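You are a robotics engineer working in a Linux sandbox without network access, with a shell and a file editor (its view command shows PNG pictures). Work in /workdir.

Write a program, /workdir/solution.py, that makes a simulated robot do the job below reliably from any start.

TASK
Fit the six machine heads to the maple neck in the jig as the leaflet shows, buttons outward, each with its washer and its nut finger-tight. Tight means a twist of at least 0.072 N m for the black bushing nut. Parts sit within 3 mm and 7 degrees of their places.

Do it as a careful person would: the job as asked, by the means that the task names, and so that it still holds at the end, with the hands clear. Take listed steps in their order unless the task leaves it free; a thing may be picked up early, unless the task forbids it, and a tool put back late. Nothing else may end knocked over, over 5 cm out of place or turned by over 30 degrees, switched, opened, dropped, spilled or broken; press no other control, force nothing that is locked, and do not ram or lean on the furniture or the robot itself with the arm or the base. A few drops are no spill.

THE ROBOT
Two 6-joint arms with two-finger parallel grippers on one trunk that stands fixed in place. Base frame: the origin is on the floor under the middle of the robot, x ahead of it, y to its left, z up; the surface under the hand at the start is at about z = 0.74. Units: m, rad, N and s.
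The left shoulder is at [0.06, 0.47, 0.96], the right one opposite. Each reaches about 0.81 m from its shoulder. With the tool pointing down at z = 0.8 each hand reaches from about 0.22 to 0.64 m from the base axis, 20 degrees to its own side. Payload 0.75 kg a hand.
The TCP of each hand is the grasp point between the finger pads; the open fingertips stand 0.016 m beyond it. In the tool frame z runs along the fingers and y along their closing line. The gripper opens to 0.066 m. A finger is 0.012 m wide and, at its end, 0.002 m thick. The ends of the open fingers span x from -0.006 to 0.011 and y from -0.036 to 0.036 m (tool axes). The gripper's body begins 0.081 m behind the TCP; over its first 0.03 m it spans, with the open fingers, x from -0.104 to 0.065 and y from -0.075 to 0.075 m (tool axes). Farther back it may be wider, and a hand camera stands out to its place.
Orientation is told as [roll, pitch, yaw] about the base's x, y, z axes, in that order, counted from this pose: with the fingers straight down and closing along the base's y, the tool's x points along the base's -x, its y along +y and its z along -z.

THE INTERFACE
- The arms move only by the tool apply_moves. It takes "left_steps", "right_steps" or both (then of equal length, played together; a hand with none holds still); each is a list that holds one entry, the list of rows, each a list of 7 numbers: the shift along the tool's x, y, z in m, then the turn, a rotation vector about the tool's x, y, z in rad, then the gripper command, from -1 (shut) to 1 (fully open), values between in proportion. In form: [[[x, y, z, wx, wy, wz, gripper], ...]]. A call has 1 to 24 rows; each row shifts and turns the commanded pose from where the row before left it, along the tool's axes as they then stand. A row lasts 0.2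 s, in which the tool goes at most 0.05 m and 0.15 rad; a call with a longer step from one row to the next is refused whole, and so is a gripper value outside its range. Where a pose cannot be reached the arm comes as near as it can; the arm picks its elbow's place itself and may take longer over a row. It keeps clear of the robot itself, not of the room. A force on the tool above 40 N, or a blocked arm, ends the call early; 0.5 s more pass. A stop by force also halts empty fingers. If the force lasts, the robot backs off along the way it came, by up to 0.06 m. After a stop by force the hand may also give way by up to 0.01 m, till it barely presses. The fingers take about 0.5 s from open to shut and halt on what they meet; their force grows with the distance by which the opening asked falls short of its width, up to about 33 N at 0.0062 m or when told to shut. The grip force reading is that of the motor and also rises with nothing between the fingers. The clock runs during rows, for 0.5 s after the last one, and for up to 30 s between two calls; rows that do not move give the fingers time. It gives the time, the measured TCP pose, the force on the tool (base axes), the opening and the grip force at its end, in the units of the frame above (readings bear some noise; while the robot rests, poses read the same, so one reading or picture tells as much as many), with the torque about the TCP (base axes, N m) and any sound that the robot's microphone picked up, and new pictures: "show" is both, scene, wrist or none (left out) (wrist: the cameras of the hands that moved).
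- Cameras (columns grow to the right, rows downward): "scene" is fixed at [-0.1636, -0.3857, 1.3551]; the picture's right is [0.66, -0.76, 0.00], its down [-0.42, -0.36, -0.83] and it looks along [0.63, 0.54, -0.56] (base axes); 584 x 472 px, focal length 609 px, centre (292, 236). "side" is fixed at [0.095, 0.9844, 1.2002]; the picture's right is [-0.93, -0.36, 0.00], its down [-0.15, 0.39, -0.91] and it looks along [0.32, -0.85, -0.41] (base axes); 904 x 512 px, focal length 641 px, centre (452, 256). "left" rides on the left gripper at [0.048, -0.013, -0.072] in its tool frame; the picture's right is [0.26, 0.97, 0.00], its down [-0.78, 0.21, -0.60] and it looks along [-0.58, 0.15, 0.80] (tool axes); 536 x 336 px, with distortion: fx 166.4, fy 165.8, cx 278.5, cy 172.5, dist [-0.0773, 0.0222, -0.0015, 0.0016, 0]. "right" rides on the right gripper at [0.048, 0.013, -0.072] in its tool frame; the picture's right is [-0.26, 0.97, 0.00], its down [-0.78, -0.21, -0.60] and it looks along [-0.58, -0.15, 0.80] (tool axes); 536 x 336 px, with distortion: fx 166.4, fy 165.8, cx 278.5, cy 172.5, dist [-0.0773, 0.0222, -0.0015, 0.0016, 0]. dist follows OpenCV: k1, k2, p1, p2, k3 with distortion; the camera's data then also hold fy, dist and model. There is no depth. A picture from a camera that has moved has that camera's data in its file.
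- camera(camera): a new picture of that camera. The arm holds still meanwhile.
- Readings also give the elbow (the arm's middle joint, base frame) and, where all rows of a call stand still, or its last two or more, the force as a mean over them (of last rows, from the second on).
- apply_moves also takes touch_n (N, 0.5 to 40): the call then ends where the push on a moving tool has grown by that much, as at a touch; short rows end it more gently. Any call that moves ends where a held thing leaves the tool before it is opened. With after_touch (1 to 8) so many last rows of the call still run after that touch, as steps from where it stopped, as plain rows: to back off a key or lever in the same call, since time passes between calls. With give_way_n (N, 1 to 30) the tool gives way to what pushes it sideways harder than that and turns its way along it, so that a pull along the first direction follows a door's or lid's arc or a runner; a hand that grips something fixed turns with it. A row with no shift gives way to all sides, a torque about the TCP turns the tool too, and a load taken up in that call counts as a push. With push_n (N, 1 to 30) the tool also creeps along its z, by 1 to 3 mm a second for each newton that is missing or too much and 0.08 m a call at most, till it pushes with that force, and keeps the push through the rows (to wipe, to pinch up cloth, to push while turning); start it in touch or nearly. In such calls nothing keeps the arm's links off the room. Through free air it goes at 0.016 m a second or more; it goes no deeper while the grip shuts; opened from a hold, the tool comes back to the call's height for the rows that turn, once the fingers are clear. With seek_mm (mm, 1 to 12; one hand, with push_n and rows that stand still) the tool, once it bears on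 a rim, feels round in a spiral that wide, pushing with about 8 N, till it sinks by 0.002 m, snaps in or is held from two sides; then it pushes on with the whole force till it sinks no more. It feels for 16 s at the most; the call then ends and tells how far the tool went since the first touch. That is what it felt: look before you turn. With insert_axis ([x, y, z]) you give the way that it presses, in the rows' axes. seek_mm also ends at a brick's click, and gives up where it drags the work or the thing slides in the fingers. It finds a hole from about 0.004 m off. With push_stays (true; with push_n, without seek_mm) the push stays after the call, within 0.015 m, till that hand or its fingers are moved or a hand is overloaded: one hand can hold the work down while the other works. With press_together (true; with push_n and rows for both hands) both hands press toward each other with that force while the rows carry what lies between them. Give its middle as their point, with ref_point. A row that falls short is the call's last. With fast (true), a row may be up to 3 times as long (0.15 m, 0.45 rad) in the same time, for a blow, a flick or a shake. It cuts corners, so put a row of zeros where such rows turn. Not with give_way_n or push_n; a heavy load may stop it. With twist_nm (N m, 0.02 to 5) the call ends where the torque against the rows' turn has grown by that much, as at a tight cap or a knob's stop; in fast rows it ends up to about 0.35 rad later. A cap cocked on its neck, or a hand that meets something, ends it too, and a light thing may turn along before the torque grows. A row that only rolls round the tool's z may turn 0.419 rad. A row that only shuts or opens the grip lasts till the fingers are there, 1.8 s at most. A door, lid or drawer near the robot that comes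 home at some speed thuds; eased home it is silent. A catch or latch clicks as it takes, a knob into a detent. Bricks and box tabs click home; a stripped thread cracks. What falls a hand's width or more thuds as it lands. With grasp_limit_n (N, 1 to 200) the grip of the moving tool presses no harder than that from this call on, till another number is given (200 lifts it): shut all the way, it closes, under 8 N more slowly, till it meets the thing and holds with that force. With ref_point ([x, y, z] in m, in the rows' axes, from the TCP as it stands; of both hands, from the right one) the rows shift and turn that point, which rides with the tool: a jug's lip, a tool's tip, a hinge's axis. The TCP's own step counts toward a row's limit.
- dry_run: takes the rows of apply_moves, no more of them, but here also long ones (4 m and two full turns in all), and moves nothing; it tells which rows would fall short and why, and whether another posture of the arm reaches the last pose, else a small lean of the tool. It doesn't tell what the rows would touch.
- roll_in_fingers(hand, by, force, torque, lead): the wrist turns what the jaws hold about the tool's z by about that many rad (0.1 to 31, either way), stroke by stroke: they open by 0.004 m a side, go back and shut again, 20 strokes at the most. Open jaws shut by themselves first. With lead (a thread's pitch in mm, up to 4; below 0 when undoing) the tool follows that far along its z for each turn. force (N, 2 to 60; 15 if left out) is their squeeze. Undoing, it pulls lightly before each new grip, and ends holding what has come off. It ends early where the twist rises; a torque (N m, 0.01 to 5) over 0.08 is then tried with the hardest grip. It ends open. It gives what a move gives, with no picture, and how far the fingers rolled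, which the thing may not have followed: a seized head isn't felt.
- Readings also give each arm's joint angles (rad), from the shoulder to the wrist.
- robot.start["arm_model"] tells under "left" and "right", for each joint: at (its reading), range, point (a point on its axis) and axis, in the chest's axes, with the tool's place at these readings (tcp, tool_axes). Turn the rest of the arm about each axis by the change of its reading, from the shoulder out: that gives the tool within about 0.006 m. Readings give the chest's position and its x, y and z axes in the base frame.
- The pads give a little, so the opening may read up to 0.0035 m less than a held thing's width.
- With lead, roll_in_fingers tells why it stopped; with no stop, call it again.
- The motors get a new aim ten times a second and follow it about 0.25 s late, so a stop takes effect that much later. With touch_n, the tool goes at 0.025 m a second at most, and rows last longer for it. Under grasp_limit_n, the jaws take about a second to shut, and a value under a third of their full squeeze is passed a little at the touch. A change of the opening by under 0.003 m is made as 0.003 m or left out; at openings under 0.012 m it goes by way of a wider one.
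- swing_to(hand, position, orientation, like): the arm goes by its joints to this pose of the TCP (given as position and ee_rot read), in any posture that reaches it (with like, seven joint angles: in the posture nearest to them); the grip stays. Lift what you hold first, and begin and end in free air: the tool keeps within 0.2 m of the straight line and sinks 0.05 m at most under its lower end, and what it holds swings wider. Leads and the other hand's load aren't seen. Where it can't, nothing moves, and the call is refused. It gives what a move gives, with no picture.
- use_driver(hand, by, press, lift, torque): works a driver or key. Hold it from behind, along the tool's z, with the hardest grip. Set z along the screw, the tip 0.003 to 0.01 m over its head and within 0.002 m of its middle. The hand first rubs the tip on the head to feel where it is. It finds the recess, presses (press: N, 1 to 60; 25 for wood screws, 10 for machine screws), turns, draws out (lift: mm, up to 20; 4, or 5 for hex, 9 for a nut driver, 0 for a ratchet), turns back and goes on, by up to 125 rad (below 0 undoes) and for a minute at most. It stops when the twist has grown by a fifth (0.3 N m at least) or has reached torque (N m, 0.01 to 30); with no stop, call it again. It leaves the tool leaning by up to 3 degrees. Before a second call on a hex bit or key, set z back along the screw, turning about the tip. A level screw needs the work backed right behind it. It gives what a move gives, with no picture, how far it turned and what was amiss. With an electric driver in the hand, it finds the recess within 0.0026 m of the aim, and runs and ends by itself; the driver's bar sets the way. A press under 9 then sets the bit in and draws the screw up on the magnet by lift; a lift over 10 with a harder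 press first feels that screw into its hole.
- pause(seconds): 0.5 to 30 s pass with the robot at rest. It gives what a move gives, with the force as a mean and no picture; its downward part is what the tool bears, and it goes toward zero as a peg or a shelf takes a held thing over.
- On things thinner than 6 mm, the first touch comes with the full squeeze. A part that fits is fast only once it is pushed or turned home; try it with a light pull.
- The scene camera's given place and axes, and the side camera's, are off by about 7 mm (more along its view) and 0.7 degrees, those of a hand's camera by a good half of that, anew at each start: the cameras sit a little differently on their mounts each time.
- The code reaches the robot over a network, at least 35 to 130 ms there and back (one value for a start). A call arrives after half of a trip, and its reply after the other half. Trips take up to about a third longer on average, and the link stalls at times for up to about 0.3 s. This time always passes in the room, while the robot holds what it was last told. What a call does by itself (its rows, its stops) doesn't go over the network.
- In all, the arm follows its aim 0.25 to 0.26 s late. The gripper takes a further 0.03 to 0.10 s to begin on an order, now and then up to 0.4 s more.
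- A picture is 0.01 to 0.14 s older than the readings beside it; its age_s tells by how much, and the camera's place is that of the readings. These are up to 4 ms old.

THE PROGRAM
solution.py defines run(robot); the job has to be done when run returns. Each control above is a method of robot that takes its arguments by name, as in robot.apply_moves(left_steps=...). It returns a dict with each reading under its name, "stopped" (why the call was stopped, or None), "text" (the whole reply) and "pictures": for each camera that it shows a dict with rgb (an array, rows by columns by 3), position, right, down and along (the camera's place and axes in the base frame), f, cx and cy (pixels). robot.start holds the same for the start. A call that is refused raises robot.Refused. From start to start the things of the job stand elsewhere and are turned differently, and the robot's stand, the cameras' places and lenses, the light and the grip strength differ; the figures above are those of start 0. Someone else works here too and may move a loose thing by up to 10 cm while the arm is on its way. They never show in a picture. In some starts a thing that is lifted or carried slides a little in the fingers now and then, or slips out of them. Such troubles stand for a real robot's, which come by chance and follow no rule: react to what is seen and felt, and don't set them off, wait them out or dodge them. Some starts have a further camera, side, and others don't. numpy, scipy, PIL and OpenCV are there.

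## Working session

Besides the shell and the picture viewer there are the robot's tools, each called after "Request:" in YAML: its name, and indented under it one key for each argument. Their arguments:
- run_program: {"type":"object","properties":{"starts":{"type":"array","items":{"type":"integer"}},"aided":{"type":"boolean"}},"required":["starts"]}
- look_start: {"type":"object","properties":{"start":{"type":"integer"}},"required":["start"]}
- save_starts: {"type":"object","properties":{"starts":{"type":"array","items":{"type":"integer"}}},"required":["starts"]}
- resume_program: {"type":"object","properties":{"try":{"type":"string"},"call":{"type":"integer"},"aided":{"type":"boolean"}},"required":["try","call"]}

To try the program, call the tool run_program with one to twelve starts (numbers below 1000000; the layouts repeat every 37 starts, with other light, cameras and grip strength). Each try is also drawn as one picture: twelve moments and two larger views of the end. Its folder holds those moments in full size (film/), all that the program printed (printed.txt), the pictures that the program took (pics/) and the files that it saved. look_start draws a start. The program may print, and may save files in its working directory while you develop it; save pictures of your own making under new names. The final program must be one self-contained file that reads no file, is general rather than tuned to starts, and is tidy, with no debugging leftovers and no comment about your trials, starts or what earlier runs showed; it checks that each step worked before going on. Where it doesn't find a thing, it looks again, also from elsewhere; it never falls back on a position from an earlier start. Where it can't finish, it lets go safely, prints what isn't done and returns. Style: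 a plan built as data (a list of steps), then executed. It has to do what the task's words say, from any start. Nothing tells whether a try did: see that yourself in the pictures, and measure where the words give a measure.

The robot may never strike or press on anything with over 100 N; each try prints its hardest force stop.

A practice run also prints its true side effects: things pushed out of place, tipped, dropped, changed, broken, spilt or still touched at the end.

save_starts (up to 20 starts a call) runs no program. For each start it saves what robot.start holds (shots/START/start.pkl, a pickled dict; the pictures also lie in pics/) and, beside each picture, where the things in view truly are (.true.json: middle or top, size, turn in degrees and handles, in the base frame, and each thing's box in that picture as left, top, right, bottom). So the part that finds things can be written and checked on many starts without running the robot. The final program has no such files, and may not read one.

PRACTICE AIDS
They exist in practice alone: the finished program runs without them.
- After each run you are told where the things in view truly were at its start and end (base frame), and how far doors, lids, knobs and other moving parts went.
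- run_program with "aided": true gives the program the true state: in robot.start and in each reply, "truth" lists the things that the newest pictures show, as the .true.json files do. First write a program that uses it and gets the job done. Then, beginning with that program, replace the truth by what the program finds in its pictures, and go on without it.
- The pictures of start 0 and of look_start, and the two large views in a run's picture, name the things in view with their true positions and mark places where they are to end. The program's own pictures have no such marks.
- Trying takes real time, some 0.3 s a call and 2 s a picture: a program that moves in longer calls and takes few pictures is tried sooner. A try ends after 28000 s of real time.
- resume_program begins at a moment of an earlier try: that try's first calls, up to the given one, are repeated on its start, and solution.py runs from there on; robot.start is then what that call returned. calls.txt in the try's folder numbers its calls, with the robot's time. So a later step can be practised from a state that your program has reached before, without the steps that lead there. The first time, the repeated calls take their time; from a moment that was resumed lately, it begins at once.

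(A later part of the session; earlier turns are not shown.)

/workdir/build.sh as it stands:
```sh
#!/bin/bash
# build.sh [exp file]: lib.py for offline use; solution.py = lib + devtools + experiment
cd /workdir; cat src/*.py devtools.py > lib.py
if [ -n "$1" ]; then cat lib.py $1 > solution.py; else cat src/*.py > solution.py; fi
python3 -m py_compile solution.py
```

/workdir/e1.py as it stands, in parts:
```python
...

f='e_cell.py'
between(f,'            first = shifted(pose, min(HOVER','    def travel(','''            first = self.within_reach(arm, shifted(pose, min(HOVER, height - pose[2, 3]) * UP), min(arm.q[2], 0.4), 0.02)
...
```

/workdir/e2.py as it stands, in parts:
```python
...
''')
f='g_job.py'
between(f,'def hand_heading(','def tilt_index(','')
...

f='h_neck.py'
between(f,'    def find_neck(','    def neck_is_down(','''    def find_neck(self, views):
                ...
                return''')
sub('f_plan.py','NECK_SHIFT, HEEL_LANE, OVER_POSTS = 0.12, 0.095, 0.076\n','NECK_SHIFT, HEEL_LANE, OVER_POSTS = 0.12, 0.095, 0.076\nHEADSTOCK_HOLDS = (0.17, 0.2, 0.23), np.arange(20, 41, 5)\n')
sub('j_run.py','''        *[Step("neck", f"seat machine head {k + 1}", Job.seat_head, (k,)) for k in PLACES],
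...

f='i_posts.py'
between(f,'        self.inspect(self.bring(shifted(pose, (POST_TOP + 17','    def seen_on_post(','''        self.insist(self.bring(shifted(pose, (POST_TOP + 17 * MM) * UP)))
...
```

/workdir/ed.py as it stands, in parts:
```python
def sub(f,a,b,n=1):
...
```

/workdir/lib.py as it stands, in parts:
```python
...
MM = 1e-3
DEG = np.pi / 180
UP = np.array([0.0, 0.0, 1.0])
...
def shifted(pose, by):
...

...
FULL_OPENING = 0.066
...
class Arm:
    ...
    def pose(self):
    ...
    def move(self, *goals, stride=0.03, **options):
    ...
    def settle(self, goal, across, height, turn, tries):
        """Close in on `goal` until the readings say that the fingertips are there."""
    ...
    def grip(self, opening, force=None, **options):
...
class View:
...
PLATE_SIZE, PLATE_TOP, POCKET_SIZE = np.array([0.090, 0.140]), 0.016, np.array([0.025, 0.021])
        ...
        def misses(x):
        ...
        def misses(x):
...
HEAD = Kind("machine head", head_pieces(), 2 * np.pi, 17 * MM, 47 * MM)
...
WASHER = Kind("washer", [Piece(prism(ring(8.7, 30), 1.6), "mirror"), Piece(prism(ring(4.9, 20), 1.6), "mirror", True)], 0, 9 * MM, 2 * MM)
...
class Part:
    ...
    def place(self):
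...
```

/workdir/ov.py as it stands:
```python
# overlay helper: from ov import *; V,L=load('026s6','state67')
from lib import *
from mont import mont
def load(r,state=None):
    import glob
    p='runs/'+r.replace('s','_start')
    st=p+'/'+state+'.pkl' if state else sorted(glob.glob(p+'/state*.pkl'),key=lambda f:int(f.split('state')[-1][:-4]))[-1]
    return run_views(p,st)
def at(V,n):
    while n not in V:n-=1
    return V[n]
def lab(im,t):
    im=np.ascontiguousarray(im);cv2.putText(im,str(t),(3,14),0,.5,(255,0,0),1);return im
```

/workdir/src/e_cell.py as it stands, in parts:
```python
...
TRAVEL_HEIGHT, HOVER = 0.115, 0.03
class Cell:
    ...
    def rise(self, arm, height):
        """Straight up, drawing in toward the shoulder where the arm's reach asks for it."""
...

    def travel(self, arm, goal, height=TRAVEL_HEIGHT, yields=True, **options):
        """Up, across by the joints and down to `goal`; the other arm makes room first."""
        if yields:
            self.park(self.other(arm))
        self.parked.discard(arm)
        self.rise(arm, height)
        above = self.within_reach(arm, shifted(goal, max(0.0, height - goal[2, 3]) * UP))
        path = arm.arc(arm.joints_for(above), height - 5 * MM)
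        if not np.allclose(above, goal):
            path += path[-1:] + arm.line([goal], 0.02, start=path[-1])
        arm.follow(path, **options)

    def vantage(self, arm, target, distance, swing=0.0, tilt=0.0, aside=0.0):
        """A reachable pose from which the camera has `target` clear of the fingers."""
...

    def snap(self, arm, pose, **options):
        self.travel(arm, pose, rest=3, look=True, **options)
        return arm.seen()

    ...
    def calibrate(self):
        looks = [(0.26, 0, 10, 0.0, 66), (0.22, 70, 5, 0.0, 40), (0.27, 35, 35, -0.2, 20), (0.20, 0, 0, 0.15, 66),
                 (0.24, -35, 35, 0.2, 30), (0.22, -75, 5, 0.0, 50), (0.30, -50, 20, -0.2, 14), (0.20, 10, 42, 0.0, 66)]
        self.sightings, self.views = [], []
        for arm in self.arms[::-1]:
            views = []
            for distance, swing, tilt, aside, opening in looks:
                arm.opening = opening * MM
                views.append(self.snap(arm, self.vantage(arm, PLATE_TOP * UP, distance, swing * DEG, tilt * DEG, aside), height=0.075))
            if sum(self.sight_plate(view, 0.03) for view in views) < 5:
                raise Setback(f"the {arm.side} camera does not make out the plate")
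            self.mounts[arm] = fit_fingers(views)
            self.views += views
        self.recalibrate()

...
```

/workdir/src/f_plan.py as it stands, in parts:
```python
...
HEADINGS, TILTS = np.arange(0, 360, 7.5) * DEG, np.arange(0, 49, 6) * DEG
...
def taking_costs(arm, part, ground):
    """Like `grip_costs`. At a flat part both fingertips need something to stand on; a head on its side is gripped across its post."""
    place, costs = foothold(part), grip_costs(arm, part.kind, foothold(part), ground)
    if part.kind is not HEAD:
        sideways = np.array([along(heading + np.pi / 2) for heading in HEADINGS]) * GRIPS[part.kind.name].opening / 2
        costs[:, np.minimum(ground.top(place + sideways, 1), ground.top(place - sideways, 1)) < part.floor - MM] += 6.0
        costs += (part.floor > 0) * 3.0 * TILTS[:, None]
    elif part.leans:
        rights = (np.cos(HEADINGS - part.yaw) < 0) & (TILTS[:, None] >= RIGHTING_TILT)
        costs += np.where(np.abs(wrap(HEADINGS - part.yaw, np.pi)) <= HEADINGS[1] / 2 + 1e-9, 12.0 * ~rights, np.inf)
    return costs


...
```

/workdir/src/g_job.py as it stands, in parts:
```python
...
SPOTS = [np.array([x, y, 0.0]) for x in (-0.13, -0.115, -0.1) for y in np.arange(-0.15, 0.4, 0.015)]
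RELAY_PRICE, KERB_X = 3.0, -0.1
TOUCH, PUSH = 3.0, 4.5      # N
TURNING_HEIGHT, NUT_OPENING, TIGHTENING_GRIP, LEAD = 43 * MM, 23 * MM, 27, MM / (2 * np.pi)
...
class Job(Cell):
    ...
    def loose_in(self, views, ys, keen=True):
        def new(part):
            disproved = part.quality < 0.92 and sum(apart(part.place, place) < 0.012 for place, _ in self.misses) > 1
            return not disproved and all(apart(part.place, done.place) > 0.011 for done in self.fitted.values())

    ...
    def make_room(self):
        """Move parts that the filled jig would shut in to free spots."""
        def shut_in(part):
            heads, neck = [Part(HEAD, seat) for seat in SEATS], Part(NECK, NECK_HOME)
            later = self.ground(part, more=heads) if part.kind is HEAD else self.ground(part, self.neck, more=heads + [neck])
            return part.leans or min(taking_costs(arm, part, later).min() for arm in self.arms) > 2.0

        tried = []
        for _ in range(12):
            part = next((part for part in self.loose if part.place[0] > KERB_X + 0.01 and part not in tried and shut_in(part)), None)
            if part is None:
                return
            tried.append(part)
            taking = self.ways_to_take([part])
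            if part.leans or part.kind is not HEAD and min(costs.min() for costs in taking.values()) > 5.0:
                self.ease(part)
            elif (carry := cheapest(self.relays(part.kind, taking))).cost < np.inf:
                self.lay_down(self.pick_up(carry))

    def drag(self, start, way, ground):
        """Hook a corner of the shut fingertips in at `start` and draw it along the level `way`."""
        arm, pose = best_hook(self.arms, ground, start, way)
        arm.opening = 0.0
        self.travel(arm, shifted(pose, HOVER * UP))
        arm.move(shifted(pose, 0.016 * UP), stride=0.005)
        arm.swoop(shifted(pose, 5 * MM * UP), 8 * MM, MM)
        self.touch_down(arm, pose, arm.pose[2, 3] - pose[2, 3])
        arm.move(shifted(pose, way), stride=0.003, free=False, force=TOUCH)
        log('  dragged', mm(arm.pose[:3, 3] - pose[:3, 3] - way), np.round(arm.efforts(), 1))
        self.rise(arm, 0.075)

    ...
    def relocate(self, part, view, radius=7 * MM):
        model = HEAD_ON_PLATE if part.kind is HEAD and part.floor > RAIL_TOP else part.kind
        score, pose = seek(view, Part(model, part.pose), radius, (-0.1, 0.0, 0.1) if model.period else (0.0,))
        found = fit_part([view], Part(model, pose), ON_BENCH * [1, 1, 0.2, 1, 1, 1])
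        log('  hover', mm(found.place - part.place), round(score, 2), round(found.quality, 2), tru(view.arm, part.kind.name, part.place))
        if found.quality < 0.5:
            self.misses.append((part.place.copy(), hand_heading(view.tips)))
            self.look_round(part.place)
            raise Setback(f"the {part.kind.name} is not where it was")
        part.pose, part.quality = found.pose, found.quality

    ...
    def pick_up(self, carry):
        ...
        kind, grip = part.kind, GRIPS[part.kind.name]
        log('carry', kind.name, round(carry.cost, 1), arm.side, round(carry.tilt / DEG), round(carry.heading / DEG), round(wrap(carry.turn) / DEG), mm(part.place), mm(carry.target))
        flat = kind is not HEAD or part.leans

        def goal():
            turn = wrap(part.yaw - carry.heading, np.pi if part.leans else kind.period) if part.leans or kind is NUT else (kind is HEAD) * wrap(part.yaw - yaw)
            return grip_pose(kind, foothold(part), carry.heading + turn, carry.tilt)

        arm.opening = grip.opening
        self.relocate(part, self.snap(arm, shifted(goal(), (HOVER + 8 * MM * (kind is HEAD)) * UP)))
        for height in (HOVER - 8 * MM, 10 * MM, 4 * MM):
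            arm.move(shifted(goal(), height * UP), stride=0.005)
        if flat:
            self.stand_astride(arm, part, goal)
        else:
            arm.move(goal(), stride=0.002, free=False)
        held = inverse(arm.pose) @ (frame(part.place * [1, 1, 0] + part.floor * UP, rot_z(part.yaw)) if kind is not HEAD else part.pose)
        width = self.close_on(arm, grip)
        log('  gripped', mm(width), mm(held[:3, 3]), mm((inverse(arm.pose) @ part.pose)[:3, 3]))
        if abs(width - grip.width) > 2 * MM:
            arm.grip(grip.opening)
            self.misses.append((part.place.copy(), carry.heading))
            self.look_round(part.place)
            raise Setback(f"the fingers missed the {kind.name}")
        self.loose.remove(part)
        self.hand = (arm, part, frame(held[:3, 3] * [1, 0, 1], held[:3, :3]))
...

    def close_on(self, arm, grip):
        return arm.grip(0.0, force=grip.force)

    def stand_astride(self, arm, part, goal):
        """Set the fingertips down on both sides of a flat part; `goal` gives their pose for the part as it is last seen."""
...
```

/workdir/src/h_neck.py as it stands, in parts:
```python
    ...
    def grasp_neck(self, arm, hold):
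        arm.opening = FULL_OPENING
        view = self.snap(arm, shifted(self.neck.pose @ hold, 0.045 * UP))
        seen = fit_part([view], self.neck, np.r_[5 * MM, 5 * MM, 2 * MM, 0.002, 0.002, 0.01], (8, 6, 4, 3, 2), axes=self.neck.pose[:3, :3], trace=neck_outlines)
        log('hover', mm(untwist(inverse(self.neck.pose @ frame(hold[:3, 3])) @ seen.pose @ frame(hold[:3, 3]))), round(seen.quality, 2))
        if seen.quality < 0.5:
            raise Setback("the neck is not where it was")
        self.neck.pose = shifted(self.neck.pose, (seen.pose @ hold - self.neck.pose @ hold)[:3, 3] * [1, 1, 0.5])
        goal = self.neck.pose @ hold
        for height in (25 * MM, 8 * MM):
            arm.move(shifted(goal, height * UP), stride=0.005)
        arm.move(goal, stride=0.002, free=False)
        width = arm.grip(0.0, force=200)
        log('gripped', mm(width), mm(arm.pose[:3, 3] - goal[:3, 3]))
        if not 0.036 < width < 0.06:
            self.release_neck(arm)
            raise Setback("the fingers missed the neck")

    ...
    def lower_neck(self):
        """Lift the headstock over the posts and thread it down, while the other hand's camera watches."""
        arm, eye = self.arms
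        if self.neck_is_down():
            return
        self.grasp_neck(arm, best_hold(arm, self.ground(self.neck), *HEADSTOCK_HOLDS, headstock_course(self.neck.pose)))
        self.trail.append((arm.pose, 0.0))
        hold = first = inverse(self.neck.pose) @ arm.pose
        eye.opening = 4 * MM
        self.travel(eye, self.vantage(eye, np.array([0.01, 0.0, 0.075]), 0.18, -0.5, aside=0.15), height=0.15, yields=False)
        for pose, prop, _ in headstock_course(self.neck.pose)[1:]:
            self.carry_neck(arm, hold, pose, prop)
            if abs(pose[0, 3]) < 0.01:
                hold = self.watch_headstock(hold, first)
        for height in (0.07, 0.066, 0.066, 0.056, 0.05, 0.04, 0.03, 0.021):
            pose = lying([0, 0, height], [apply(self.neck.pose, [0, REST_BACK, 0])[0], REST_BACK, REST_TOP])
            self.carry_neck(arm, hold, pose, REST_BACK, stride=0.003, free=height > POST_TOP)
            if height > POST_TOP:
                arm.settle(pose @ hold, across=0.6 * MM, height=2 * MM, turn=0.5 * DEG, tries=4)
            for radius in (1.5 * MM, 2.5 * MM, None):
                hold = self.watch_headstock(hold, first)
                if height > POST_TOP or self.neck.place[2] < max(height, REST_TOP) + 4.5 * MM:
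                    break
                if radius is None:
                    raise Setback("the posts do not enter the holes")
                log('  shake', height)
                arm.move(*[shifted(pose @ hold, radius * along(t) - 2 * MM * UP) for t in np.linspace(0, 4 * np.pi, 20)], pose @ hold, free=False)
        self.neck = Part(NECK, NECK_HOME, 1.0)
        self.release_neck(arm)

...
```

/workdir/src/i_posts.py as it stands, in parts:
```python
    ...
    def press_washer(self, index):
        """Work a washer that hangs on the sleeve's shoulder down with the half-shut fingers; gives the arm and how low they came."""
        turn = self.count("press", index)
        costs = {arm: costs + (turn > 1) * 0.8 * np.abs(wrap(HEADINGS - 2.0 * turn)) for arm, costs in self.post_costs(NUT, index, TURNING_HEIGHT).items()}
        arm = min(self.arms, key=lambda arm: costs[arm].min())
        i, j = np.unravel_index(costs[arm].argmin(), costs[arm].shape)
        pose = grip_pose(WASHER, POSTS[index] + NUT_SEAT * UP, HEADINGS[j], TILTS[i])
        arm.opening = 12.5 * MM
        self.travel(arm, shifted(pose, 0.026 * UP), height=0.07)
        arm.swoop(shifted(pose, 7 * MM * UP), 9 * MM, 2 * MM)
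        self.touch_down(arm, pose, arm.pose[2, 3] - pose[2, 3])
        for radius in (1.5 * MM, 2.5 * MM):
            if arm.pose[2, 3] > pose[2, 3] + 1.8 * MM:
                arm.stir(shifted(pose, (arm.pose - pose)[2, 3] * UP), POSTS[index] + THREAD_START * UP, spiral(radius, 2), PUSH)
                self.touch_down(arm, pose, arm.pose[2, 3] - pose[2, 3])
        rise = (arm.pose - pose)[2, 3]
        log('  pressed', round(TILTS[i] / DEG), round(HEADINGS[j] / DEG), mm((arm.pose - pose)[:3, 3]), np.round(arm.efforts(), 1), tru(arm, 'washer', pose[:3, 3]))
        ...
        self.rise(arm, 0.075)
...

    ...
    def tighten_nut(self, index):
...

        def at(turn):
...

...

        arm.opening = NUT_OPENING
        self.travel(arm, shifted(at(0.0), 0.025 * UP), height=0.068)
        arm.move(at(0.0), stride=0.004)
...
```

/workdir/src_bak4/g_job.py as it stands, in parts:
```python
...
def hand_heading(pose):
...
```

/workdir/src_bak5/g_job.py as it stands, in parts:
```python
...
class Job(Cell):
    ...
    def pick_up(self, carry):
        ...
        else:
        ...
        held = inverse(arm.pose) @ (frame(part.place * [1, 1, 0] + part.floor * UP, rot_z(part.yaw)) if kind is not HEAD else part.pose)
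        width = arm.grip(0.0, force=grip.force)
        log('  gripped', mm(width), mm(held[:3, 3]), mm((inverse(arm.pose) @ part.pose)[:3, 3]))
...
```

```bash
cd /workdir && cat exp028.py && cat devtools.py | head -120 && cat t86.py && head -c 1500 runs/029_start6/calls.txt
```

```text
_run=run
class Enough(Exception):pass
def run(robot):
    global attempt,log
    at,plain,began=attempt,log,time.time()
    mode=dict(partial=False)
    def log(*a):
        plain(*a)
        if time.time()-began>8400:raise RuntimeError('real time is up')
        if mode['partial'] and len(a)>8 and isinstance(a[0],str) and a[0].strip()[:1].isdigit() and float(a[0])>1.9:raise Enough()
    def attempt(job,what,*a):
        n=ROBOT[0].n
        if not what.startswith('seat') or len(job.fitted)<int(what[-1]):log('==',what,round(ROBOT[0].last['t']),'real',round(time.time()-began))
        pick=int(abs(robot.start['left_position'][0])*1e4)%3
        full=('12','23','13')[pick] if job.arms[0].base[0,3]<-.54 else ('15','26','34')[pick]
        mode['partial']=what.startswith('tighten') and what[-1] not in full
        try:ok=at(job,what,*a)
        except Enough:
            mode['partial']=False;arm=job.arms['right_steps' in ROBOT[0].kw];arm.grip(NUT_OPENING);job.rise(arm,0.075);view=arm.look();ok=True
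            for h in (THREAD_START-2.3*MM,THREAD_START):job.seen_on_post(view,NUT,int(what[-1])-1,h,0.7*MM)
        mode['partial']=False
        if ROBOT[0].n>n:save_state(job,f'state{ROBOT[0].n}',quiet=True)
        return ok
    try:_run(record(robot))
    except Exception:traceback.print_exc(file=sys.stdout)
    plain('cpu',round(time.process_time()))
    print(' '*2000+'.')
from scipy.optimize import least_squares
import pickle, time, os, sys, traceback
np.set_printoptions(precision=1, suppress=True, linewidth=200)
class FakeRobot:
    def __init__(self, start): self.start = start
def mm(v): return np.round(np.asarray(v) * 1000, 1).tolist()
def dump_view(v): return dict(rgb=v.rgb.astype(np.uint8), focal=v.focal, centre=v.centre, dist=v.dist, side=v.arm.side, q=v.q, width=v.width, pose=v.pose, tips=v.tips)
def load_view(d, arms=None):
    v = View.__new__(View); v.__dict__.update(d); v.arm = arms[d['side']] if arms else None; return v
class Recorder:
    """wraps the robot, logs every call and reply"""
    def __init__(self, robot):
        self._r, self.start, self.Refused, self.n, self.last = robot, robot.start, robot.Refused, 0, robot.start
        self._f = open('log.pkl', 'wb'); pickle.dump(('start', {}, dict(robot.start)), self._f)
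    def __getattr__(self, name):
        def call(**kw):
            r = getattr(self._r, name)(**kw); self.n += 1; self.last = r; self.kw = kw; r['real'] = time.time()
            pickle.dump((name, kw, dict(r)), self._f); self._f.flush(); return r
        return call
def read_log(path):
    out = []
    with open(path + '/log.pkl', 'rb') as f:
        while True:
            try: out.append(pickle.load(f))
            except EOFError: return out
class Replay:
    class Refused(Exception): pass
    def __init__(self, path):
        self.log = read_log(path); self.last = self.start = self.log[0][2]; self.n = 0
    def __getattr__(self, name):
        def call(**kw):
            self.n += 1
            if self.n >= len(self.log): raise SystemExit('end of log')
            assert self.log[self.n][0] == name, (self.n, name)
            self.last = self.log[self.n][2]; return self.last
        return call
def things(reply):
    T = reply['truth']; return T['things'] if isinstance(T, dict) else T
def dev_cell(robot, cal='/workdir/v/cal0.pkl'):
    c = Cell(robot)
    for a, (e, b) in zip(c.arms, pickle.load(open(cal, 'rb'))): a.errors, a.base = e, b
    return c
def true_of(c, T, word, near):
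    t = min((t for t in T if word in t['name']), key=lambda t: np.hypot(*(np.array(t['centre'][:2]) - near)))
    return apply(c.arms[0].base, np.array(t['centre']) + [.0007, .0015, .0008]), t['yaw'] * DEG
ROBOT=[None]
def log(*a): print(f"[{getattr(ROBOT[0],'n',0)}]",*a)
def record(robot):
    if not isinstance(robot,Replay): robot=Recorder(robot)
    ROBOT[0]=robot; return robot
def save_state(job,name,quiet=False):
    d=dict(cal=[(a.errors,a.base,a.lead,a.opening) for a in job.arms],loose=[(p.kind.name,p.pose,p.floor) for p in job.loose],fitted={k:p.pose for k,p in job.fitted.items()},neck=job.neck and job.neck.pose,parked=[a.side for a in job.parked],model=job.robot.start['arm_model'],n=ROBOT[0].n)
    pickle.dump(d,open(name+".pkl","wb"));quiet or log("saved",name)
def load_state(robot,path):
    d=pickle.load(open(path,'rb'));robot.start.setdefault('arm_model',d['model']);job=Job(robot);K={k.name:k for k in(HEAD,WASHER,NUT)}
    for a,c in zip(job.arms,d['cal']):a.errors,a.base,a.lead,a.opening=c
    job.loose=[Part(K[k],p,0,*f) for k,p,*f in d["loose"]];job.fitted={k:Part(K[k[0]],p) for k,p in d['fitted'].items()};job.neck=None if d['neck'] is None else Part(NECK,d['neck']);job.parked={a for a in job.arms if a.side in d['parked']}
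    return job
def run_views(path,state):
    L=read_log(path);d=pickle.load(open(state,'rb'));R=FakeRobot(L[0][2]);R.start.setdefault('arm_model',d['model']);arms={};V={}
    for s,c in zip(('left','right'),d['cal']):
        a=Arm(R,s);a.errors,a.base=c[:2];arms[s]=a
    for n,(name,kw,r) in enumerate(L):
        if n and r.get('pictures') and 'left_position' in r:
            for s in r['pictures']:
                if s in arms: arms[s].read(r);V[n]=View(r['pictures'][s],arms[s])
    return V,L
def draw(view,parts,centre=None,half=40,scale=5,hidden_by=(),trace=None):
    c=view.project(parts[0].place if centre is None else centre).round().astype(int)
    pad=cv2.copyMakeBorder(view.rgb.astype(np.uint8),half*3,half*3,half*3,half*3,cv2.BORDER_CONSTANT);x0,y0=np.clip(c,-half,[536+half,336+half])+half*2
    im=cv2.resize(pad[y0:y0+2*half,x0:x0+2*half],None,fx=scale,fy=scale,interpolation=cv2.INTER_CUBIC)
    for part,col in zip(parts,[(255,0,0),(0,255,0),(0,0,255),(255,0,255),(0,255,255),(255,255,0)]*3):
        for _,_,px,_ in (trace or outlines)(view,part.kind.pieces,part.pose,hidden_by):
            for p in px: cv2.circle(im,tuple(np.round((p-c+half+.5)*scale-.5).astype(int).tolist()),1,col,-1)
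    return im
def tru(arm,word,near,r=None,off=(.0007,.0045,.0003)):
    r=r or arm.reply
    try:T=[t for t in things(r) if word in t['name']]
    except Exception: return None
    if not T:return None
    t=min(T,key=lambda t:np.linalg.norm(apply(arm.base,np.array(t['centre'])+off)-near))
    return mm(apply(arm.base,np.array(t['centre'])+off)),t['yaw'],t['tilt']

def dump_views(views):
    try:
        n=getattr(ROBOT[0],'n',0)
        if isinstance(ROBOT[0],Recorder): pickle.dump([dump_view(v) for v in views],open(f'views{n}.pkl','wb'))
    except Exception as e: print('dump',e)
from tr import *
import glob,re
for p in sorted(glob.glob('runs/02[78]_start*')):
    L=read_log(p);out=[]
    for n,(name,kw,rep) in enumerate(L):
        if rep.get('stopped'):
            side='right' if 'right_steps' in kw else 'left'
            out.append(f"{n}:{re.sub(r'stopped in row .*?: ','',rep['stopped'])[:22]}|w{round(L[n-1][2][side+'_gripper_width']*1e3)}>{round(rep[side+'_gripper_width']*1e3)}")
    if out:print(p[5:],' '.join(out)[:420])
1 3.4 s apply_moves
2 5.6 s apply_moves
3 8.9 s apply_moves
4 12.9 s apply_moves
5 18.3 s apply_moves
6 19.1 s apply_moves
7 24.5 s apply_moves
8 25.5 s apply_moves
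9 30.9 s apply_moves
10 32.1 s apply_moves
11 37.6 s apply_moves
12 40.2 s apply_moves
13 45.6 s apply_moves
14 50.4 s apply_moves
15 53.2 s apply_moves
16 58.6 s apply_moves
17 60.4 s apply_moves
18 65.8 s apply_moves
19 67.4 s apply_moves
20 72.2 s apply_moves
21 76.2 s apply_moves
22 80.4 s apply_moves
23 84.6 s apply_moves
24 87.8 s apply_moves
25 90.2 s apply_moves
26 95.6 s apply_moves
27 97.8 s apply_moves
28 105.6 s apply_moves
29 108.0 s apply_moves
30 110.8 s apply_moves
31 115.1 s apply_moves
32 119.1 s apply_moves
33 122.9 s apply_moves
34 125.6 s apply_moves
35 131.0 s apply_moves
36 131.8 s apply_moves
37 136.8 s apply_moves
38 139.8 s apply_moves
39 144.8 s apply_moves
40 179.8 s apply_moves
41 185.3 s apply_moves
42 188.7 s apply_moves
43 189.7 s apply_moves
44 190.7 s apply_moves
45 191.7 s apply_moves
46 192.5 s apply_moves
47 193.6 s apply_moves
48 194.7 s apply_moves
49 195.9 s apply_moves
50 197.1 s apply_moves
51 199.3 s apply_moves
52 200.6 s apply_moves
53 202.2 s apply_moves
54 203.2 s apply_moves
55 204.2 s apply_moves
56 205.0 s apply_moves
57 206.0 s apply_moves
58 207.6 s apply_moves
59 212.4 s apply_moves
60 217.8 s apply_moves
61 219.0 s apply_moves
62 219.9 s apply_moves
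63 220.9 s apply_moves
64 221.8 s apply_moves
65 222.6 s apply_moves
66 223.4 s apply_moves
67 224.8 s apply_move
```

```bash
cd /workdir && for s in 6 16 18; do echo "== $s"; grep -n -B7 -A3 "stopped" runs/029_start$s/printed.txt | cut -c1-220 | head -40; done
```

```text
== 6
111-[243] == trial 7 635 real 721
112-[243] carry washer 2.1 right 30 105 0 [-116.0, -79.9, 0.0] [-116.0, -79.9, 0.0]
113-[248]   hover [0.3, -0.2, -0.0] 0.99 1.0 ([-114.0, -73.1, 0.5], 105.0, 0)
114-[254]   touch [-0.4, -0.4, 0.3] [-0.1 -3.5 -1.2]
115-[254]   near [-0.0, -0.3, -0.0] 1.0
116-[255]   gripped 0.0 [5.1, -0.4, 0.2] [3.5, 1.5, 1.2]
117-[257] TRIAL 12 0 30 0.0 miss [] right 0.1
118:trial 7: the right arm was stopped: stopped in row 2 (right hand): the force on the tool passed its limit at 40 N (the readings are from after the stop); the commanded pose is now the measured one
119-[257] == trial 8 661 real 740
120-[257] carry washer 1.0 left 0 308 0 [-180.6, 203.1, -1.4] [-180.6, 203.1, -1.4]
121-[262]   hover [0.7, -0.5, -0.0] 0.91 0.96 ([-179.4, 208.8, 0.5], 103.0, 0)
== 16
56-[117] == trial 4 318 real 410
57-[117] carry washer 1.2 left 30 270 0 [-139.7, 260.3, -0.2] [-139.7, 260.3, -0.2]
58-[119]   hover [0.1, -0.8, 0.0] 1.0 1.0 ([-144.5, 266.2, 0.5], 91.0, 0)
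59-[125]   touch [-0.1, 0.4, 0.8] [-0.5 -3.8 -0.6]
60-[125]   near [0.2, 0.1, 0.0] 0.95
61-[127]   gripped 13.0 [5.0, 0.3, 0.9] [4.9, -1.4, 1.2]
62-[129] TRIAL 8 0 30 0.0 miss [] left 0.1
63:trial 4: the left arm was stopped: stopped in row 2 (left hand): the force on the tool passed its limit at 52 N (the readings are from after the stop); the commanded pose is now the measured one
64-[129] == trial 5 339 real 428
65-[129] carry washer 1.3 left 30 292 0 [-123.1, -145.8, 0.7] [-123.1, -145.8, 0.7]
66-[132]   hover [-0.3, 0.4, -0.0] 0.99 1.0 ([-126.0, -139.7, 0.5], 63.0, 0)
67-[137]   touch [-1.3, -0.6, 0.5] [-0.3 -4.5 -2.8]
68-[138]   touch [-1.2, -0.6, 0.5] [-0.3 -6.  -3.2]
69-[138]   near [0.1, 0.2, -0.0] 0.98
70-[140]   gripped 15.6 [5.4, 1.5, 0.3] [5.3, 2.4, -0.5]
71-[141] TRIAL 12 1 30 0.0 slip [15.6] left 25.3
72:trial 5: the left arm was stopped: stopped in row 4 (left hand): the held thing left the tool; the commanded pose is now the measured one
73-[142] LOST washer [-123.7, -149.8, 20.5] ([-127.0, -146.7, 0.5], 34.0, 0)
74-[147] looked round [-123.7, -149.8, 20.5] [0, 0, 0] [('nut', [-40.1, -98.5, -0.1], np.float64(1.0), ''), ('nut', [-163.3, -165.3, 0.1], np.float64(1.0), ''), ('sher', [-124.4, -152.6, -0.3], np.float64(1.0), '')]
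75-[147] == tip head 378 real 465
--
99-[193]   touch [-0.1, -3.1, 0.4] [ 0.2 -3.5 -2. ]
100-[193]   near [0.1, 0.2, -0.0] 1.0
101-[198]   touch [1.8, -0.7, 0.4] [ 0.3 -4.9 -2.1]
102-[199]   touch [1.8, -0.7, 0.4] [ 0.8 -6.1 -3.6]
103-[199]   near [0.2, -0.1, -0.0] 1.0
104-[202]   gripped 15.9 [5.4, 1.6, 0.1] [5.4, 3.6, 0.1]
105-[203] TRIAL 8 1 30 0.0 slip [15.9] right 17.6
106:trial 6: the right arm was stopped: stopped in row 5 (right hand): the held thing left the tool; the commanded pose is now the measured one
107-[204] LOST washer [-115.8, 127.5, 25.7] ([-120.0, 134.3, 0.5], 36.0, 0)
108-[209] looked round [-115.8, 127.5, 25.7] [1, 0, 0] [('head', [-115.4, 39.2, 0.2], np.float64(1.0), ''), ('nut', [-94.0, 170.0, 0.5], np.float64(1.0), ''), ('sher', [-195.9, 61.3, 0.5], np.float64(1.0), ''), ('sher', 
109-[209] == trial 7 525 real 642
--
117-[220] == trial 8 552 real 666
118-[220] carry washer 1.1 left 30 188 0 [-140.8, 252.1, -0.5] [-140.8, 252.1, -0.5]
119-[222]   hover [-0.3, -0.6, 0.0] 0.94 1.0 ([-145.5, 258.2, 0.5], 94.0, 0)
120-[229]   touch [0.7, -0.7, 0.6] [-0.4 -5.5 -2.5]
121-[229]   near [-0.3, -0.0, 0.0] 0.96
122-[232]   gripped 15.9 [4.4, -0.8, 1.1] [4.5, -1.0, 1.6]
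123-[233] TRIAL 5 1 30 0.0 slip [15.9] left 8.7
== 18
127-[271] == trial 11 782 real 1222
128-[271] carry washer 1.1 right 30 338 0 [-47.6, -129.6, 0.0] [-47.6, -129.6, 0.0]
129-[273]   hover [-0.6, -0.7, 0.0] 0.97 0.95 ([-51.1, -125.8, 0.6], 134.0, 0)
130-[281]   touch [-0.2, -1.3, 0.7] [ 0.4 -5.8 -1.4]
131-[281]   near [0.3, -0.1, 0.0] 1.0
132-[283]   gripped 24.5 [5.2, 1.3, 0.6] [5.2, 0.8, 0.6]
133-[285] TRIAL 5 0 30 0.0 miss [] right 0.0
134:trial 11: the right arm was stopped: stopped in row 2 (right hand): the force on the tool passed its limit at 40 N (the readings are from after the stop); the commanded pose is now the measured one
135-[285] == tip nut 807 real 1344
136-[285] carry nut 2.0 left 42 270 0 [-120.6, -75.4, 0.6] [-120.6, -75.4, 0.6]
137-[289]   hover [0.4, -0.5, -0.0] 0.88 1.0 ([-122.8, -71.4, 2.6], 57.0, 0)
--
184-[415] == trial 15 1251 real 2042
185-[415] carry washer 2.1 right 30 322 0 [-47.7, -129.9, 0.2] [-47.7, -129.9, 0.2]
186-[420]   hover [-0.7, -0.3, -0.0] 0.99 0.98 ([-51.1, -125.8, 0.6], 134.0, 0)
187-[426]   touch [-0.1, 1.0, 0.6] [ 0.6 -4.5 -1.6]
188-[426]   near [0.2, -0.1, -0.0] 0.97
189-[428]   gripped 15.6 [4.4, -0.7, 1.0] [3.9, -1.3, 1.2]
190-[429] TRIAL 12 1 30 0.0 slip [15.6] right 22.2
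191:trial 15: the right arm was stopped: stopped in row 3 (right hand): the held thing left the tool; the commanded pose is now the measured one
192-[430] LOST washer [-45.6, -128.7, 16.0] ([-42.1, -131.8, 0.6], 138.0, 0)
193-[433] looked round [-45.6, -128.7, 16.0] [1, 1, 0] [('sher', [-39.5, -136.0, 0.3], np.float64(1.0), ''), ('nut', [-126.2, -126.5, 0.2], np.float64(0.91), '')]
194-[433] == trial 16 1287 real 2077
--
234-[525]   touch [0.2, 0.8, 0.8] [-0.4 -5.9 -1.9]
235-[531] looked round [-115.0, 135.0, 10.8] [1, 0, 0] [('head', [-92.1, 166.7, 10.1], np.float64(0.77), 'leans'), ('nut', [-117.8, 68.6, -0.2], np.float64(1.0), ''), ('nut', [-99.0, 205.8, -0.1], np.float64(1.0), ''), (
236-[531] EASE machine head [-92.1, 166.7, 10.1] 93 -4 0.77 ([-70.7, 169.3, 25.6], 84.0, 90)
237-[531] carry machine head 12.1 left 0 352 0 [-92.1, 166.7, 10.1] [-92.1, 166.7, 10.1]
238-[532]   hover [-2.4, 0.4, -0.0] 0.65 0.58 ([-70.7, 169.3, 25.6], 84.0, 90)
239-[537]   touch [0.5, -0.6, 0.4] [-0.2 -4.5 -1.1]
240-[537]   near [-0.6, -0.3, -0.0] 0.17
241:flatten: the left arm was stopped: stopped in row 1 (left hand): the force on the tool passed its limit at 40 N (the readings are from after the stop); the commanded pose is now the measured one
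242-[539] EASE machine head [-94.5, 167.1, 10.1] 93 -5 0.58 ([-68.7, 171.3, 22.6], 85.0, 102)
243-[539] carry machine head 12.1 left 0 352 0 [-94.5, 167.1, 10.1] [-94.5, 167.1, 10.1]
244-[541]   hover [-3.7, 2.8, -0.0] 0.62 0.53 ([-73.7, 172.3, 25.6], 85.0, 90)
```

```bash
cd /workdir && cat calls.py; python3 calls.py 029s6 254 258; python3 calls.py 029s16 125 130; python3 calls.py 029s18 281 286; grep -n "TRIAL" -B12 -A6 exp029.py | head -60
```

```text
# calls.py 027s23 from to [word]: pose of the moved hand per call
from ov import *
import glob
r=sys.argv[1];a,b=int(sys.argv[2]),int(sys.argv[3]);p='runs/'+r.replace('s','_start');L=read_log(p);R=FakeRobot(L[0][2])
job=load_state(R,sorted(glob.glob(p+'/state*.pkl'),key=lambda f:int(f.split('state')[-1][:-4]))[-1])
for n in range(a,min(b+1,len(L))):
    name,kw,rep=L[n];arm=job.arms['right_steps' in kw];arm.read(rep);P=arm.pose;rows=kw[arm.side+'_steps'][0]
    t=tru(arm,sys.argv[4],P[:3,3],rep) if len(sys.argv)>4 and rep.get('pictures') else ''
    print(n,round(rep['t']),arm.side[0],len(rows),mm(P[:3,3]),'hd',round(hand_heading(P)/DEG),'tilt',round(np.arccos(-P[2,2])/DEG),'roll',round(np.arcsin(P[2,1])/DEG,1),'w',mm(arm.width),round((rows[-1][6]+1)*33),np.round(arm.efforts(),1),'P'*bool(rep.get('pictures')),(rep['stopped'] or '')[:90],rep.get('sound') or '',t)
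254 657 r 2 [-117.3, -76.4, 2.7] hd 105 tilt 30 roll 0.1 w 27.0 27 [-0.1 -3.5 -1.2] P   
255 659 r 1 [-114.9, -77.6, 2.8] hd 105 tilt 30 roll 0.1 w 0.0 0 [-0.3 -3.7 -1.1]    
256 660 r 1 [-119.9, -78.9, 3.0] hd 105 tilt 30 roll 1.1 w 24.7 27 [-1.2 -6.2 -1. ]    
257 661 r 6 [-124.0, -79.1, 4.0] hd 106 tilt 30 roll 1.5 w 61.2 66 [ 0.4 -0.4  0.3]  stopped in row 2 (right hand): the force on the tool passed its limit at 40 N (the reading  
258 663 r 7 [-124.9, -80.0, 112.2] hd 106 tilt 30 roll 1.9 w 65.7 66 [0.2 2.4 1.1]    
125 330 l 2 [-139.7, 255.7, 3.2] hd -90 tilt 30 roll 0.1 w 26.5 27 [-0.5 -3.8 -0.6] P   
126 336 l 1 [-138.0, 255.9, 3.3] hd -90 tilt 30 roll 0.3 w 14.3 0 [-0.2 -3.2 -0.9]    
127 337 l 3 [-138.0, 255.9, 3.3] hd -90 tilt 30 roll 0.0 w 13.0 0 [-0.1 -3.2 -1. ]    
128 338 l 1 [-140.0, 256.2, 2.9] hd -90 tilt 30 roll -0.2 w 26.3 27 [-0.6 -4.1 -0.6]    
129 339 l 6 [-150.0, 255.5, 6.1] hd -91 tilt 30 roll -1.3 w 62.9 66 [ 0.1 -1.  -0.5]  stopped in row 2 (left hand): the force on the tool passed its limit at 52 N (the readings  
130 341 l 6 [-150.2, 255.3, 113.9] hd -91 tilt 30 roll -1.5 w 29.9 27 [-0.1  1.6  1.2]    
281 797 r 2 [-44.5, -133.3, 3.2] hd -23 tilt 30 roll -0.1 w 27.4 27 [ 0.4 -5.8 -1.4] P   
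282 803 r 1 [-44.3, -132.8, 3.2] hd -22 tilt 30 roll -0.2 w 24.5 0 [ 0.6 -5.5 -1.7]    
283 804 r 3 [-44.3, -132.9, 3.2] hd -22 tilt 30 roll -0.2 w 24.5 0 [ 0.5 -5.5 -1.6]    
284 806 r 1 [-44.7, -133.5, 3.2] hd -23 tilt 30 roll -0.2 w 26.4 27 [ 0.7 -5.7 -1.4]    
285 807 r 6 [-45.9, -138.8, 3.8] hd -23 tilt 30 roll -1.0 w 61.9 66 [-0.2 -0.1  0.2]  stopped in row 2 (right hand): the force on the tool passed its limit at 40 N (the reading  
286 809 r 7 [-46.3, -138.0, 112.5] hd -22 tilt 30 roll -1.4 w 65.9 66 [-0.3  2.7  1.8]    
17-        if relax:
18-            d,f=arm.dead_band(arm.q);arm.play([arm.q+d+SHOULDER*f*.6]*2,free=False)
19-        w=arm.grip(0.0,force=force)
20-        if force<=8:arm.hold(3,free=False);w=arm.width
21-        return w
22-    job.close_on=close_on;out='miss';ws=[]
23-    try:
24-        job.pick_up(Carry(c,arm,part,TILTS[i],HEADINGS[j],0.,part.place));out='slip';ws.append(mm(arm.width));p0=arm.pose
25-        arm.move(shifted(p0,.02*UP),stride=.005,rest=4,look=True);ws.append(mm(arm.width));job.check_grip();job.inspect(arm.seen())
26-        out='late';arm.move(shifted(p0,2*MM*UP),stride=.005,free=False);ws.append(mm(arm.width));job.check_grip();out='ok'
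27-        place=job.carried()[:3,3]*[1,1,0]+part.floor*UP;q=job.let_go(frame(place));q.floor=part.floor;job.loose.append(q);job.misses=[]
28-    finally:
29:        del job.close_on;log('TRIAL',force,relax,i*6,mm(part.floor),out,ws,arm.side,round(arm.reply[arm.side+'_grasp_force'],1))
30-def tip_over(job,kind,rng,pick,put):
31-    P=[p for p in job.loose if p.kind is kind and not p.leans and not p.floor];opts=[]
32-    for (arm,p),c in job.ways_to_take(P).items():
33-        c=c[pick]+rng.random(len(HEADINGS))*1.5
34-        if kind is NUT:c=np.where(np.abs(wrap(HEADINGS-p.yaw,NUT.period))<4*DEG,c,np.inf)
35-        opts.append((c.min(),arm,p,c.argmin()))
```

```bash
cd /workdir && for d in runs/028_start*; do echo "$d: $(grep -a '== ' $d/printed.txt | grep -a -E 'make room|refine|fit washer 1|start nut 1|stand clear' | awk '{printf "%s %s/%s | ", $3, $(NF-2), $NF}' | cut -c1-200) $(grep -a cpu $d/printed.txt) $(grep -a -E '^Not done|^All six' $d/printed.txt | cut -c1-50)"; done; grep -a '== ' runs/028_start3/printed.txt | tail -22
```

```text
runs/028_start11: make 154/265 | stand 1275/1458 |  [411] cpu 274 Not done: seat machine head 6, refine the calibrat
runs/028_start17: make 147/236 | refine 681/705 | fit 792/801 | fit 832/844 | fit 875/877 | fit 929/946 | fit 1017/1038 | fit 1047/1068 | fit 1138/1161 | fit 1183/1204 | stand 1270/1285 |  [604] cpu 117 Not done: fit washer 1, fit washer 2, fit washer 3
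runs/028_start22: make 153/258 | refine 557/607 | fit 695/745 | start 1200/1247 | start 1531/1717 | stand 2580/3169 |  [1401] cpu 95 All six machine heads are fitted.
runs/028_start23: make 207/346 | refine 905/890 | fit 1021/998 | start 1416/1362 | stand 4113/5579 |  [2537] cpu 127 All six machine heads are fitted.
runs/028_start25: make 150/246 | refine 613/636 | fit 735/739 | fit 790/792 | fit 847/841 | start 1330/1286 | stand 3358/4257 |  [1725] cpu 253 Not done: start nut 6, tighten nut 6
runs/028_start27: make 144/253 | refine 595/615 | fit 737/745 | stand 1178/1168 |  [583] cpu 69 Not done: fit washer 6, start nut 1, tighten nut 1
runs/028_start3: make 143/221 | refine 637/647 | fit 754/758 | stand 893/911 |  [433] cpu 48 Not done: fit washer 3, fit washer 4, fit washer 5
runs/028_start31: make 154/243 | stand 1355/1468 |  [404] cpu 314 Not done: seat machine head 6, refine the calibrat
runs/028_start36: make 144/249 | refine 563/592 | fit 684/710 | stand 2034/2003 |  [750] cpu 359 Not done: fit washer 3, fit washer 4, fit washer 5
runs/028_start6: make 145/241 | refine 725/711 | fit 857/820 | stand 1474/1458 |  [639] cpu 159 Not done: fit washer 6, start nut 1, tighten nut 1
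runs/028_start7: make 141/235 | refine 721/701 | refine 744/718 | refine 750/724 | refine 753/727 | refine 755/730 | refine 757/734 | refine 760/737 | refine 762/740 | stand 764/743 |  [332] cpu 49 Not done: lay the heel on its rest, lower the neck
runs/028_start9: make 231/355 | refine 624/663 | fit 769/786 | start 1017/1036 | stand 2390/3132 |  [1362] cpu 86 All six machine heads are fitted.
[27] == find the parts 96 real 75
[38] == make room round the jig 143 real 221
[38] == keep the neck off the plate 143 real 230
[38] == seat machine head 1 143 real 230
[70] == seat machine head 2 229 real 305
[95] == seat machine head 3 285 real 356
[127] == seat machine head 4 350 real 408
[152] == recover 409 real 454
[152] == keep the neck off the plate 409 real 454
[204] == seat machine head 5 512 real 538
[232] == seat machine head 6 569 real 588
[266] == refine the calibration 637 real 647
[266] == lay the heel on its rest 637 real 648
[286] == lower the neck over the posts 682 real 687
[322] == align the neck 732 real 745
[329] == fit washer 1 754 real 758
[365] == fit washer 2 800 real 803
[393] == fit washer 3 838 real 837
[423] == recover 884 real 884
[425] == recover 887 real 893
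[427] == recover 890 real 900
[428] == stand clear 893 real 911
```

```bash
cd /workdir && cat > e3.py <<'EOF'
from ed import *
sub('f_plan.py',"costs += (part.floor > 0) * 3.0 * TILTS[:, None]","costs += (3.0 * (part.floor > 0) + 1.5 * (part.kind is WASHER)) * TILTS[:, None]")
sub('g_job.py',"for place, _ in self.misses) > 1","for place, _ in self.misses) > 3")
sub('g_job.py',"            self.misses.append((part.place.copy(), hand_heading(view.tips)))\n","            self.misses += [(part.place.copy(), hand_heading(view.tips))] * 2\n")
sub('g_job.py',"width = self.close_on(arm, grip)","width = arm.grip(0.0, force=grip.force)")
sub('g_job.py',"""    def close_on(self, arm, grip):
        return arm.grip(0.0, force=grip.force)

""","")
sub('g_job.py',"            return part.leans or min(taking_costs(arm, part, later).min() for arm in self.arms) > 2.0",
"            in_the_way = part.leans or part.kind is not HEAD and part.place[0] > NECK_SIDE\n            return in_the_way or min(taking_costs(arm, part, later).min() for arm in self.arms) > 2.0")
sub('g_job.py',"RELAY_PRICE, KERB_X = 3.0, -0.1","RELAY_PRICE, KERB_X, NECK_SIDE = 3.0, -0.1, 0.058")
sub('g_job.py','"""Move parts that the filled jig would shut in to free spots."""','"""Move parts that the filled jig would shut in, or that the neck would sweep along, to free spots."""')
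# the fingers open or shut only once the hand has risen
sub('e_cell.py',"""    def travel(self, arm, goal, height=TRAVEL_HEIGHT, yields=True, **options):
        \"\"\"Up, across by the joints and down to `goal`; the other arm makes room first.\"\"\"""",
"""    def travel(self, arm, goal, opening=None, height=TRAVEL_HEIGHT, yields=True, **options):
        \"\"\"Up, across by the joints and down to `goal`; the other arm makes room first, and the `opening` changes aloft.\"\"\"""")
sub('e_cell.py',"        self.rise(arm, height)\n        above","        self.rise(arm, height)\n        arm.opening = arm.opening if opening is None else opening\n        above")
sub('e_cell.py',"""    def snap(self, arm, pose, **options):
        self.travel(arm, pose, rest=3""","""    def snap(self, arm, pose, opening=None, **options):
        self.travel(arm, pose, opening, rest=3""")
sub('e_cell.py',"""                arm.opening = opening * MM
                views.append(self.snap(arm, self.vantage(arm, PLATE_TOP * UP, distance, swing * DEG, tilt * DEG, aside), height=0.075))""",
"""                pose = self.vantage(arm, PLATE_TOP * UP, distance, swing * DEG, tilt * DEG, aside)
                views.append(self.snap(arm, pose, opening * MM, height=0.075))""")
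sub('e_cell.py',"""        arm.opening = FULL_OPENING
        return self.snap(arm, self.vantage(arm, np.asarray(place, float), distance, swing), height=0.1)""","""        return self.snap(arm, self.vantage(arm, np.asarray(place, float), distance, swing), FULL_OPENING, height=0.1)""")
sub('g_job.py',"""        arm.opening = 0.0
        self.travel(arm, shifted(pose, HOVER * UP))""","""        self.travel(arm, shifted(pose, HOVER * UP), opening=0.0)""")
sub('g_job.py',"""        arm.opening = grip.opening
        self.relocate(part, self.snap(arm, shifted(goal(), (HOVER + 8 * MM * (kind is HEAD)) * UP)))""","""        self.relocate(part, self.snap(arm, shifted(goal(), (HOVER + 8 * MM * (kind is HEAD)) * UP), grip.opening))""")
sub('h_neck.py',"""        arm.opening = FULL_OPENING
        view = self.snap(arm, shifted(self.neck.pose @ hold, 0.045 * UP))""","""        view = self.snap(arm, shifted(self.neck.pose @ hold, 0.045 * UP), FULL_OPENING)""")
sub('h_neck.py',"""        for height in (25 * MM, 8 * MM):
            arm.move(shifted(goal, height * UP), stride=0.005)
        arm.move(goal, stride=0.002, free=False)
        width = arm.grip(0.0, force=200)
""","""        arm.move(shifted(goal, 25 * MM * UP), stride=0.005)
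        arm.settle(shifted(goal, 25 * MM * UP), across=1.5 * MM, height=5 * MM, turn=2 * DEG, tries=4)
        arm.move(shifted(goal, 8 * MM * UP), stride=0.004)
        arm.move(goal, stride=0.002, free=False)
        astride = arm.pose[2, 3] < goal[2, 3] + 6 * MM
        width = arm.grip(0.0, force=200) if astride else 0.0
""")
sub('h_neck.py',"""        eye.opening = 4 * MM
        self.travel(eye, self.vantage(eye, np.array([0.01, 0.0, 0.075]), 0.18, -0.5, aside=0.15), height=0.15, yields=False)""",
"""        self.travel(eye, self.vantage(eye, np.array([0.01, 0.0, 0.075]), 0.18, -0.5, aside=0.15), 4 * MM, height=0.15, yields=False)""")
sub('i_posts.py',"""        arm.opening = 12.5 * MM
        self.travel(arm, shifted(pose, 0.026 * UP), height=0.07)""","""        self.travel(arm, shifted(pose, 0.026 * UP), 12.5 * MM, height=0.07)""")
sub('i_posts.py',"""        arm.opening = NUT_OPENING
        self.travel(arm, shifted(at(0.0), 0.025 * UP), height=0.068)""","""        self.travel(arm, shifted(at(0.0), 0.025 * UP), NUT_OPENING, height=0.068)""")
EOF
python3 e3.py && grep -n "\.opening = " src/*.py; grep -n "travel(" src/*.py; cat smoke.sh; cat t73.py | head -40
```

```text
src/b_arm.py:274:        self.opening = opening
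src/e_cell.py:48:        arm.opening = arm.opening if opening is None else opening
src/i_posts.py:52:        arm.opening = GRIPS[WASHER.name].opening
src/e_cell.py:23:            self.travel(arm, frame(arm.root * [1, 1, 0] + [0.3, -0.1 * np.sign(arm.shoulder[1]), 0.26], hand_axes(0.0)), yields=False)
src/e_cell.py:42:    def travel(self, arm, goal, opening=None, height=TRAVEL_HEIGHT, yields=True, **options):
src/e_cell.py:71:        self.travel(arm, pose, opening, rest=3, look=True, **options)
src/g_job.py:177:        self.travel(arm, shifted(pose, HOVER * UP), opening=0.0)
src/g_job.py:329:            self.travel(arm, kerb, height=kerb[2, 3])
src/h_neck.py:139:        self.travel(eye, self.vantage(eye, np.array([0.01, 0.0, 0.075]), 0.18, -0.5, aside=0.15), 4 * MM, height=0.15, yields=False)
src/i_posts.py:42:        self.travel(arm, shifted(pose, 0.026 * UP), 12.5 * MM, height=0.07)
src/i_posts.py:121:        self.travel(arm, shifted(at(0.0), 0.025 * UP), NUT_OPENING, height=0.068)
#!/bin/bash
# plays the logged replies of a run's beginning into solution.py
mkdir -p /tmp/smoke; cd /tmp/smoke; python3 - <<PY
import runpy,pickle
def read_log(path):
    out=[]
    with open(path+'/log.pkl','rb') as f:
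        while len(out)<${2:-70}:
            try: out.append(pickle.load(f))
            except EOFError: break
    return out
class R:
    class Refused(Exception):pass
    def __init__(s):s.L=read_log('/workdir/runs/${1:-010_start0}');s.start=s.L[0][2];s.n=0
    def apply_moves(s,**kw):
        s.k=getattr(s,'k',0)+1
        if s.k>400:raise SystemExit('enough')
        if not kw.get('show'):return dict(s.L[s.n][2],stopped=None)
        side='left' if 'left_steps' in kw else 'right'
        while True:
            s.n+=1
            if s.n>=len(s.L):raise SystemExit('end of log')
            if side in (s.L[s.n][2].get('pictures') or {}):return s.L[s.n][2]
runpy.run_path('/workdir/solution.py')['run'](R())
PY
"""exp.py on the fake robot"""
import fake,lib
from fake import *
d=pickle.load(open('runs/010_start0/surveyed.pkl','rb'));K={k.name:k for k in(HEAD,WASHER,NUT)}
R,j=fake_job((.463,-.045),frame([.128,-.014,0]),[Part(K[k],p) for k,p in d['loose']])
os.chdir('/tmp/smoke');rec=lib.record(R)
for a in j.arms:a.robot=rec
j.robot=rec;lib.record=lambda r:rec;lib.Job=type('J',(lib.Job,),dict(__new__=lambda c,r:j));lib.PLAN=lib.PLAN[2:]
exec(open('/workdir/exp.py').read(),lib.__dict__);lib.run(rec)
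```

```bash
cd /workdir && grep -a -h "^\[[0-9]*\] gripped" runs/02[789]_start*/printed.txt | awk '{print $3, $NF}' | tr -d ']' | sort -k2 -n | awk '{printf "%s:%s ", $1,$2}'; echo; sed -e "s/8400/4700/; s/>1.9:raise/>0.9:raise/; s/full=.*/full=('1','2','3')[pick] if job.arms[0].base[0,3]<-.54 else ('1','6','4')[pick]/" exp028.py > exp030.py && cp exp030.py exp.py && ./build.sh exp.py && ./smoke.sh 2>&1 | tail -5 | cut -c1-200; timeout 500 python3 fake.py 2>&1 | tail -5 | cut -c1-200
```

```text
42.6:-5.2 42.2:-5.0 42.7:-4.8 42.7:-4.6 42.4:-4.5 42.6:-4.5 42.8:-3.9 50.8:-3.9 51.9:-3.9 49.7:-3.8 42.1:-3.7 42.9:-3.6 51.0:-3.5 49.6:-3.2 43.5:-3.0 49.7:-3.0 49.7:-3.0 43.4:-2.9 43.3:-2.7 43.5:-2.7 51.4:-2.7 43.2:-2.6 49.9:-2.3 50.0:-2.1 48.4:-2.0 52.8:-2.0 43.9:-1.9 43.8:-1.7 50.7:-1.7 52.9:-1.7 43.8:-1.6 52.9:-1.6 53.1:-1.6 43.9:-1.5 49.7:-1.4 53.2:-1.4 43.8:-1.1 49.2:-1.0 53.1:-1.0 53.6:-1.0 52.5:-0.9 49.5:-0.8 53.1:-0.8 52.8:-0.7 50.3:-0.6 48.6:-0.5 50.9:-0.5 54.0:-0.4 53.6:-0.2 54.0:-0.1 48.8:-0.0 53.6:0.2 50.2:0.6 53.7:1.0 53.7:1.1 54.5:1.1 54.1:1.9 0.0:11.1 0.0:16.3 
[38] hook 2.6 right 75 24 [62.5, 4.3, 4.0] [10.0, -17.3, 0.0]
[49]    swoop 5 [6.5, -137.7, 104.8] [ -15.7 -268. ]
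[57]   touch [6.5, -137.7, 109.8] [ 0.2 -0.5  0.7]
[60]   dragged [-3.5, -120.4, 109.8] [ 0.2 -0.5  0.7]
end of log
[1588]   6.13 0 15 [-0.0, -0.0, 1.6] [-0.0, -0.0, 1.6] [-0.0, -0.0, 1.6] [14.2] [13.2, 14.2] 0.04 None
[1591]   on post nut [0.0, 0.0, 40.4] 0 1.0 None
[1591]   on post nut [0.0, 0.0, 46.2] 0 1.0 None
UNDONE []
== end 1596 3014 155
```

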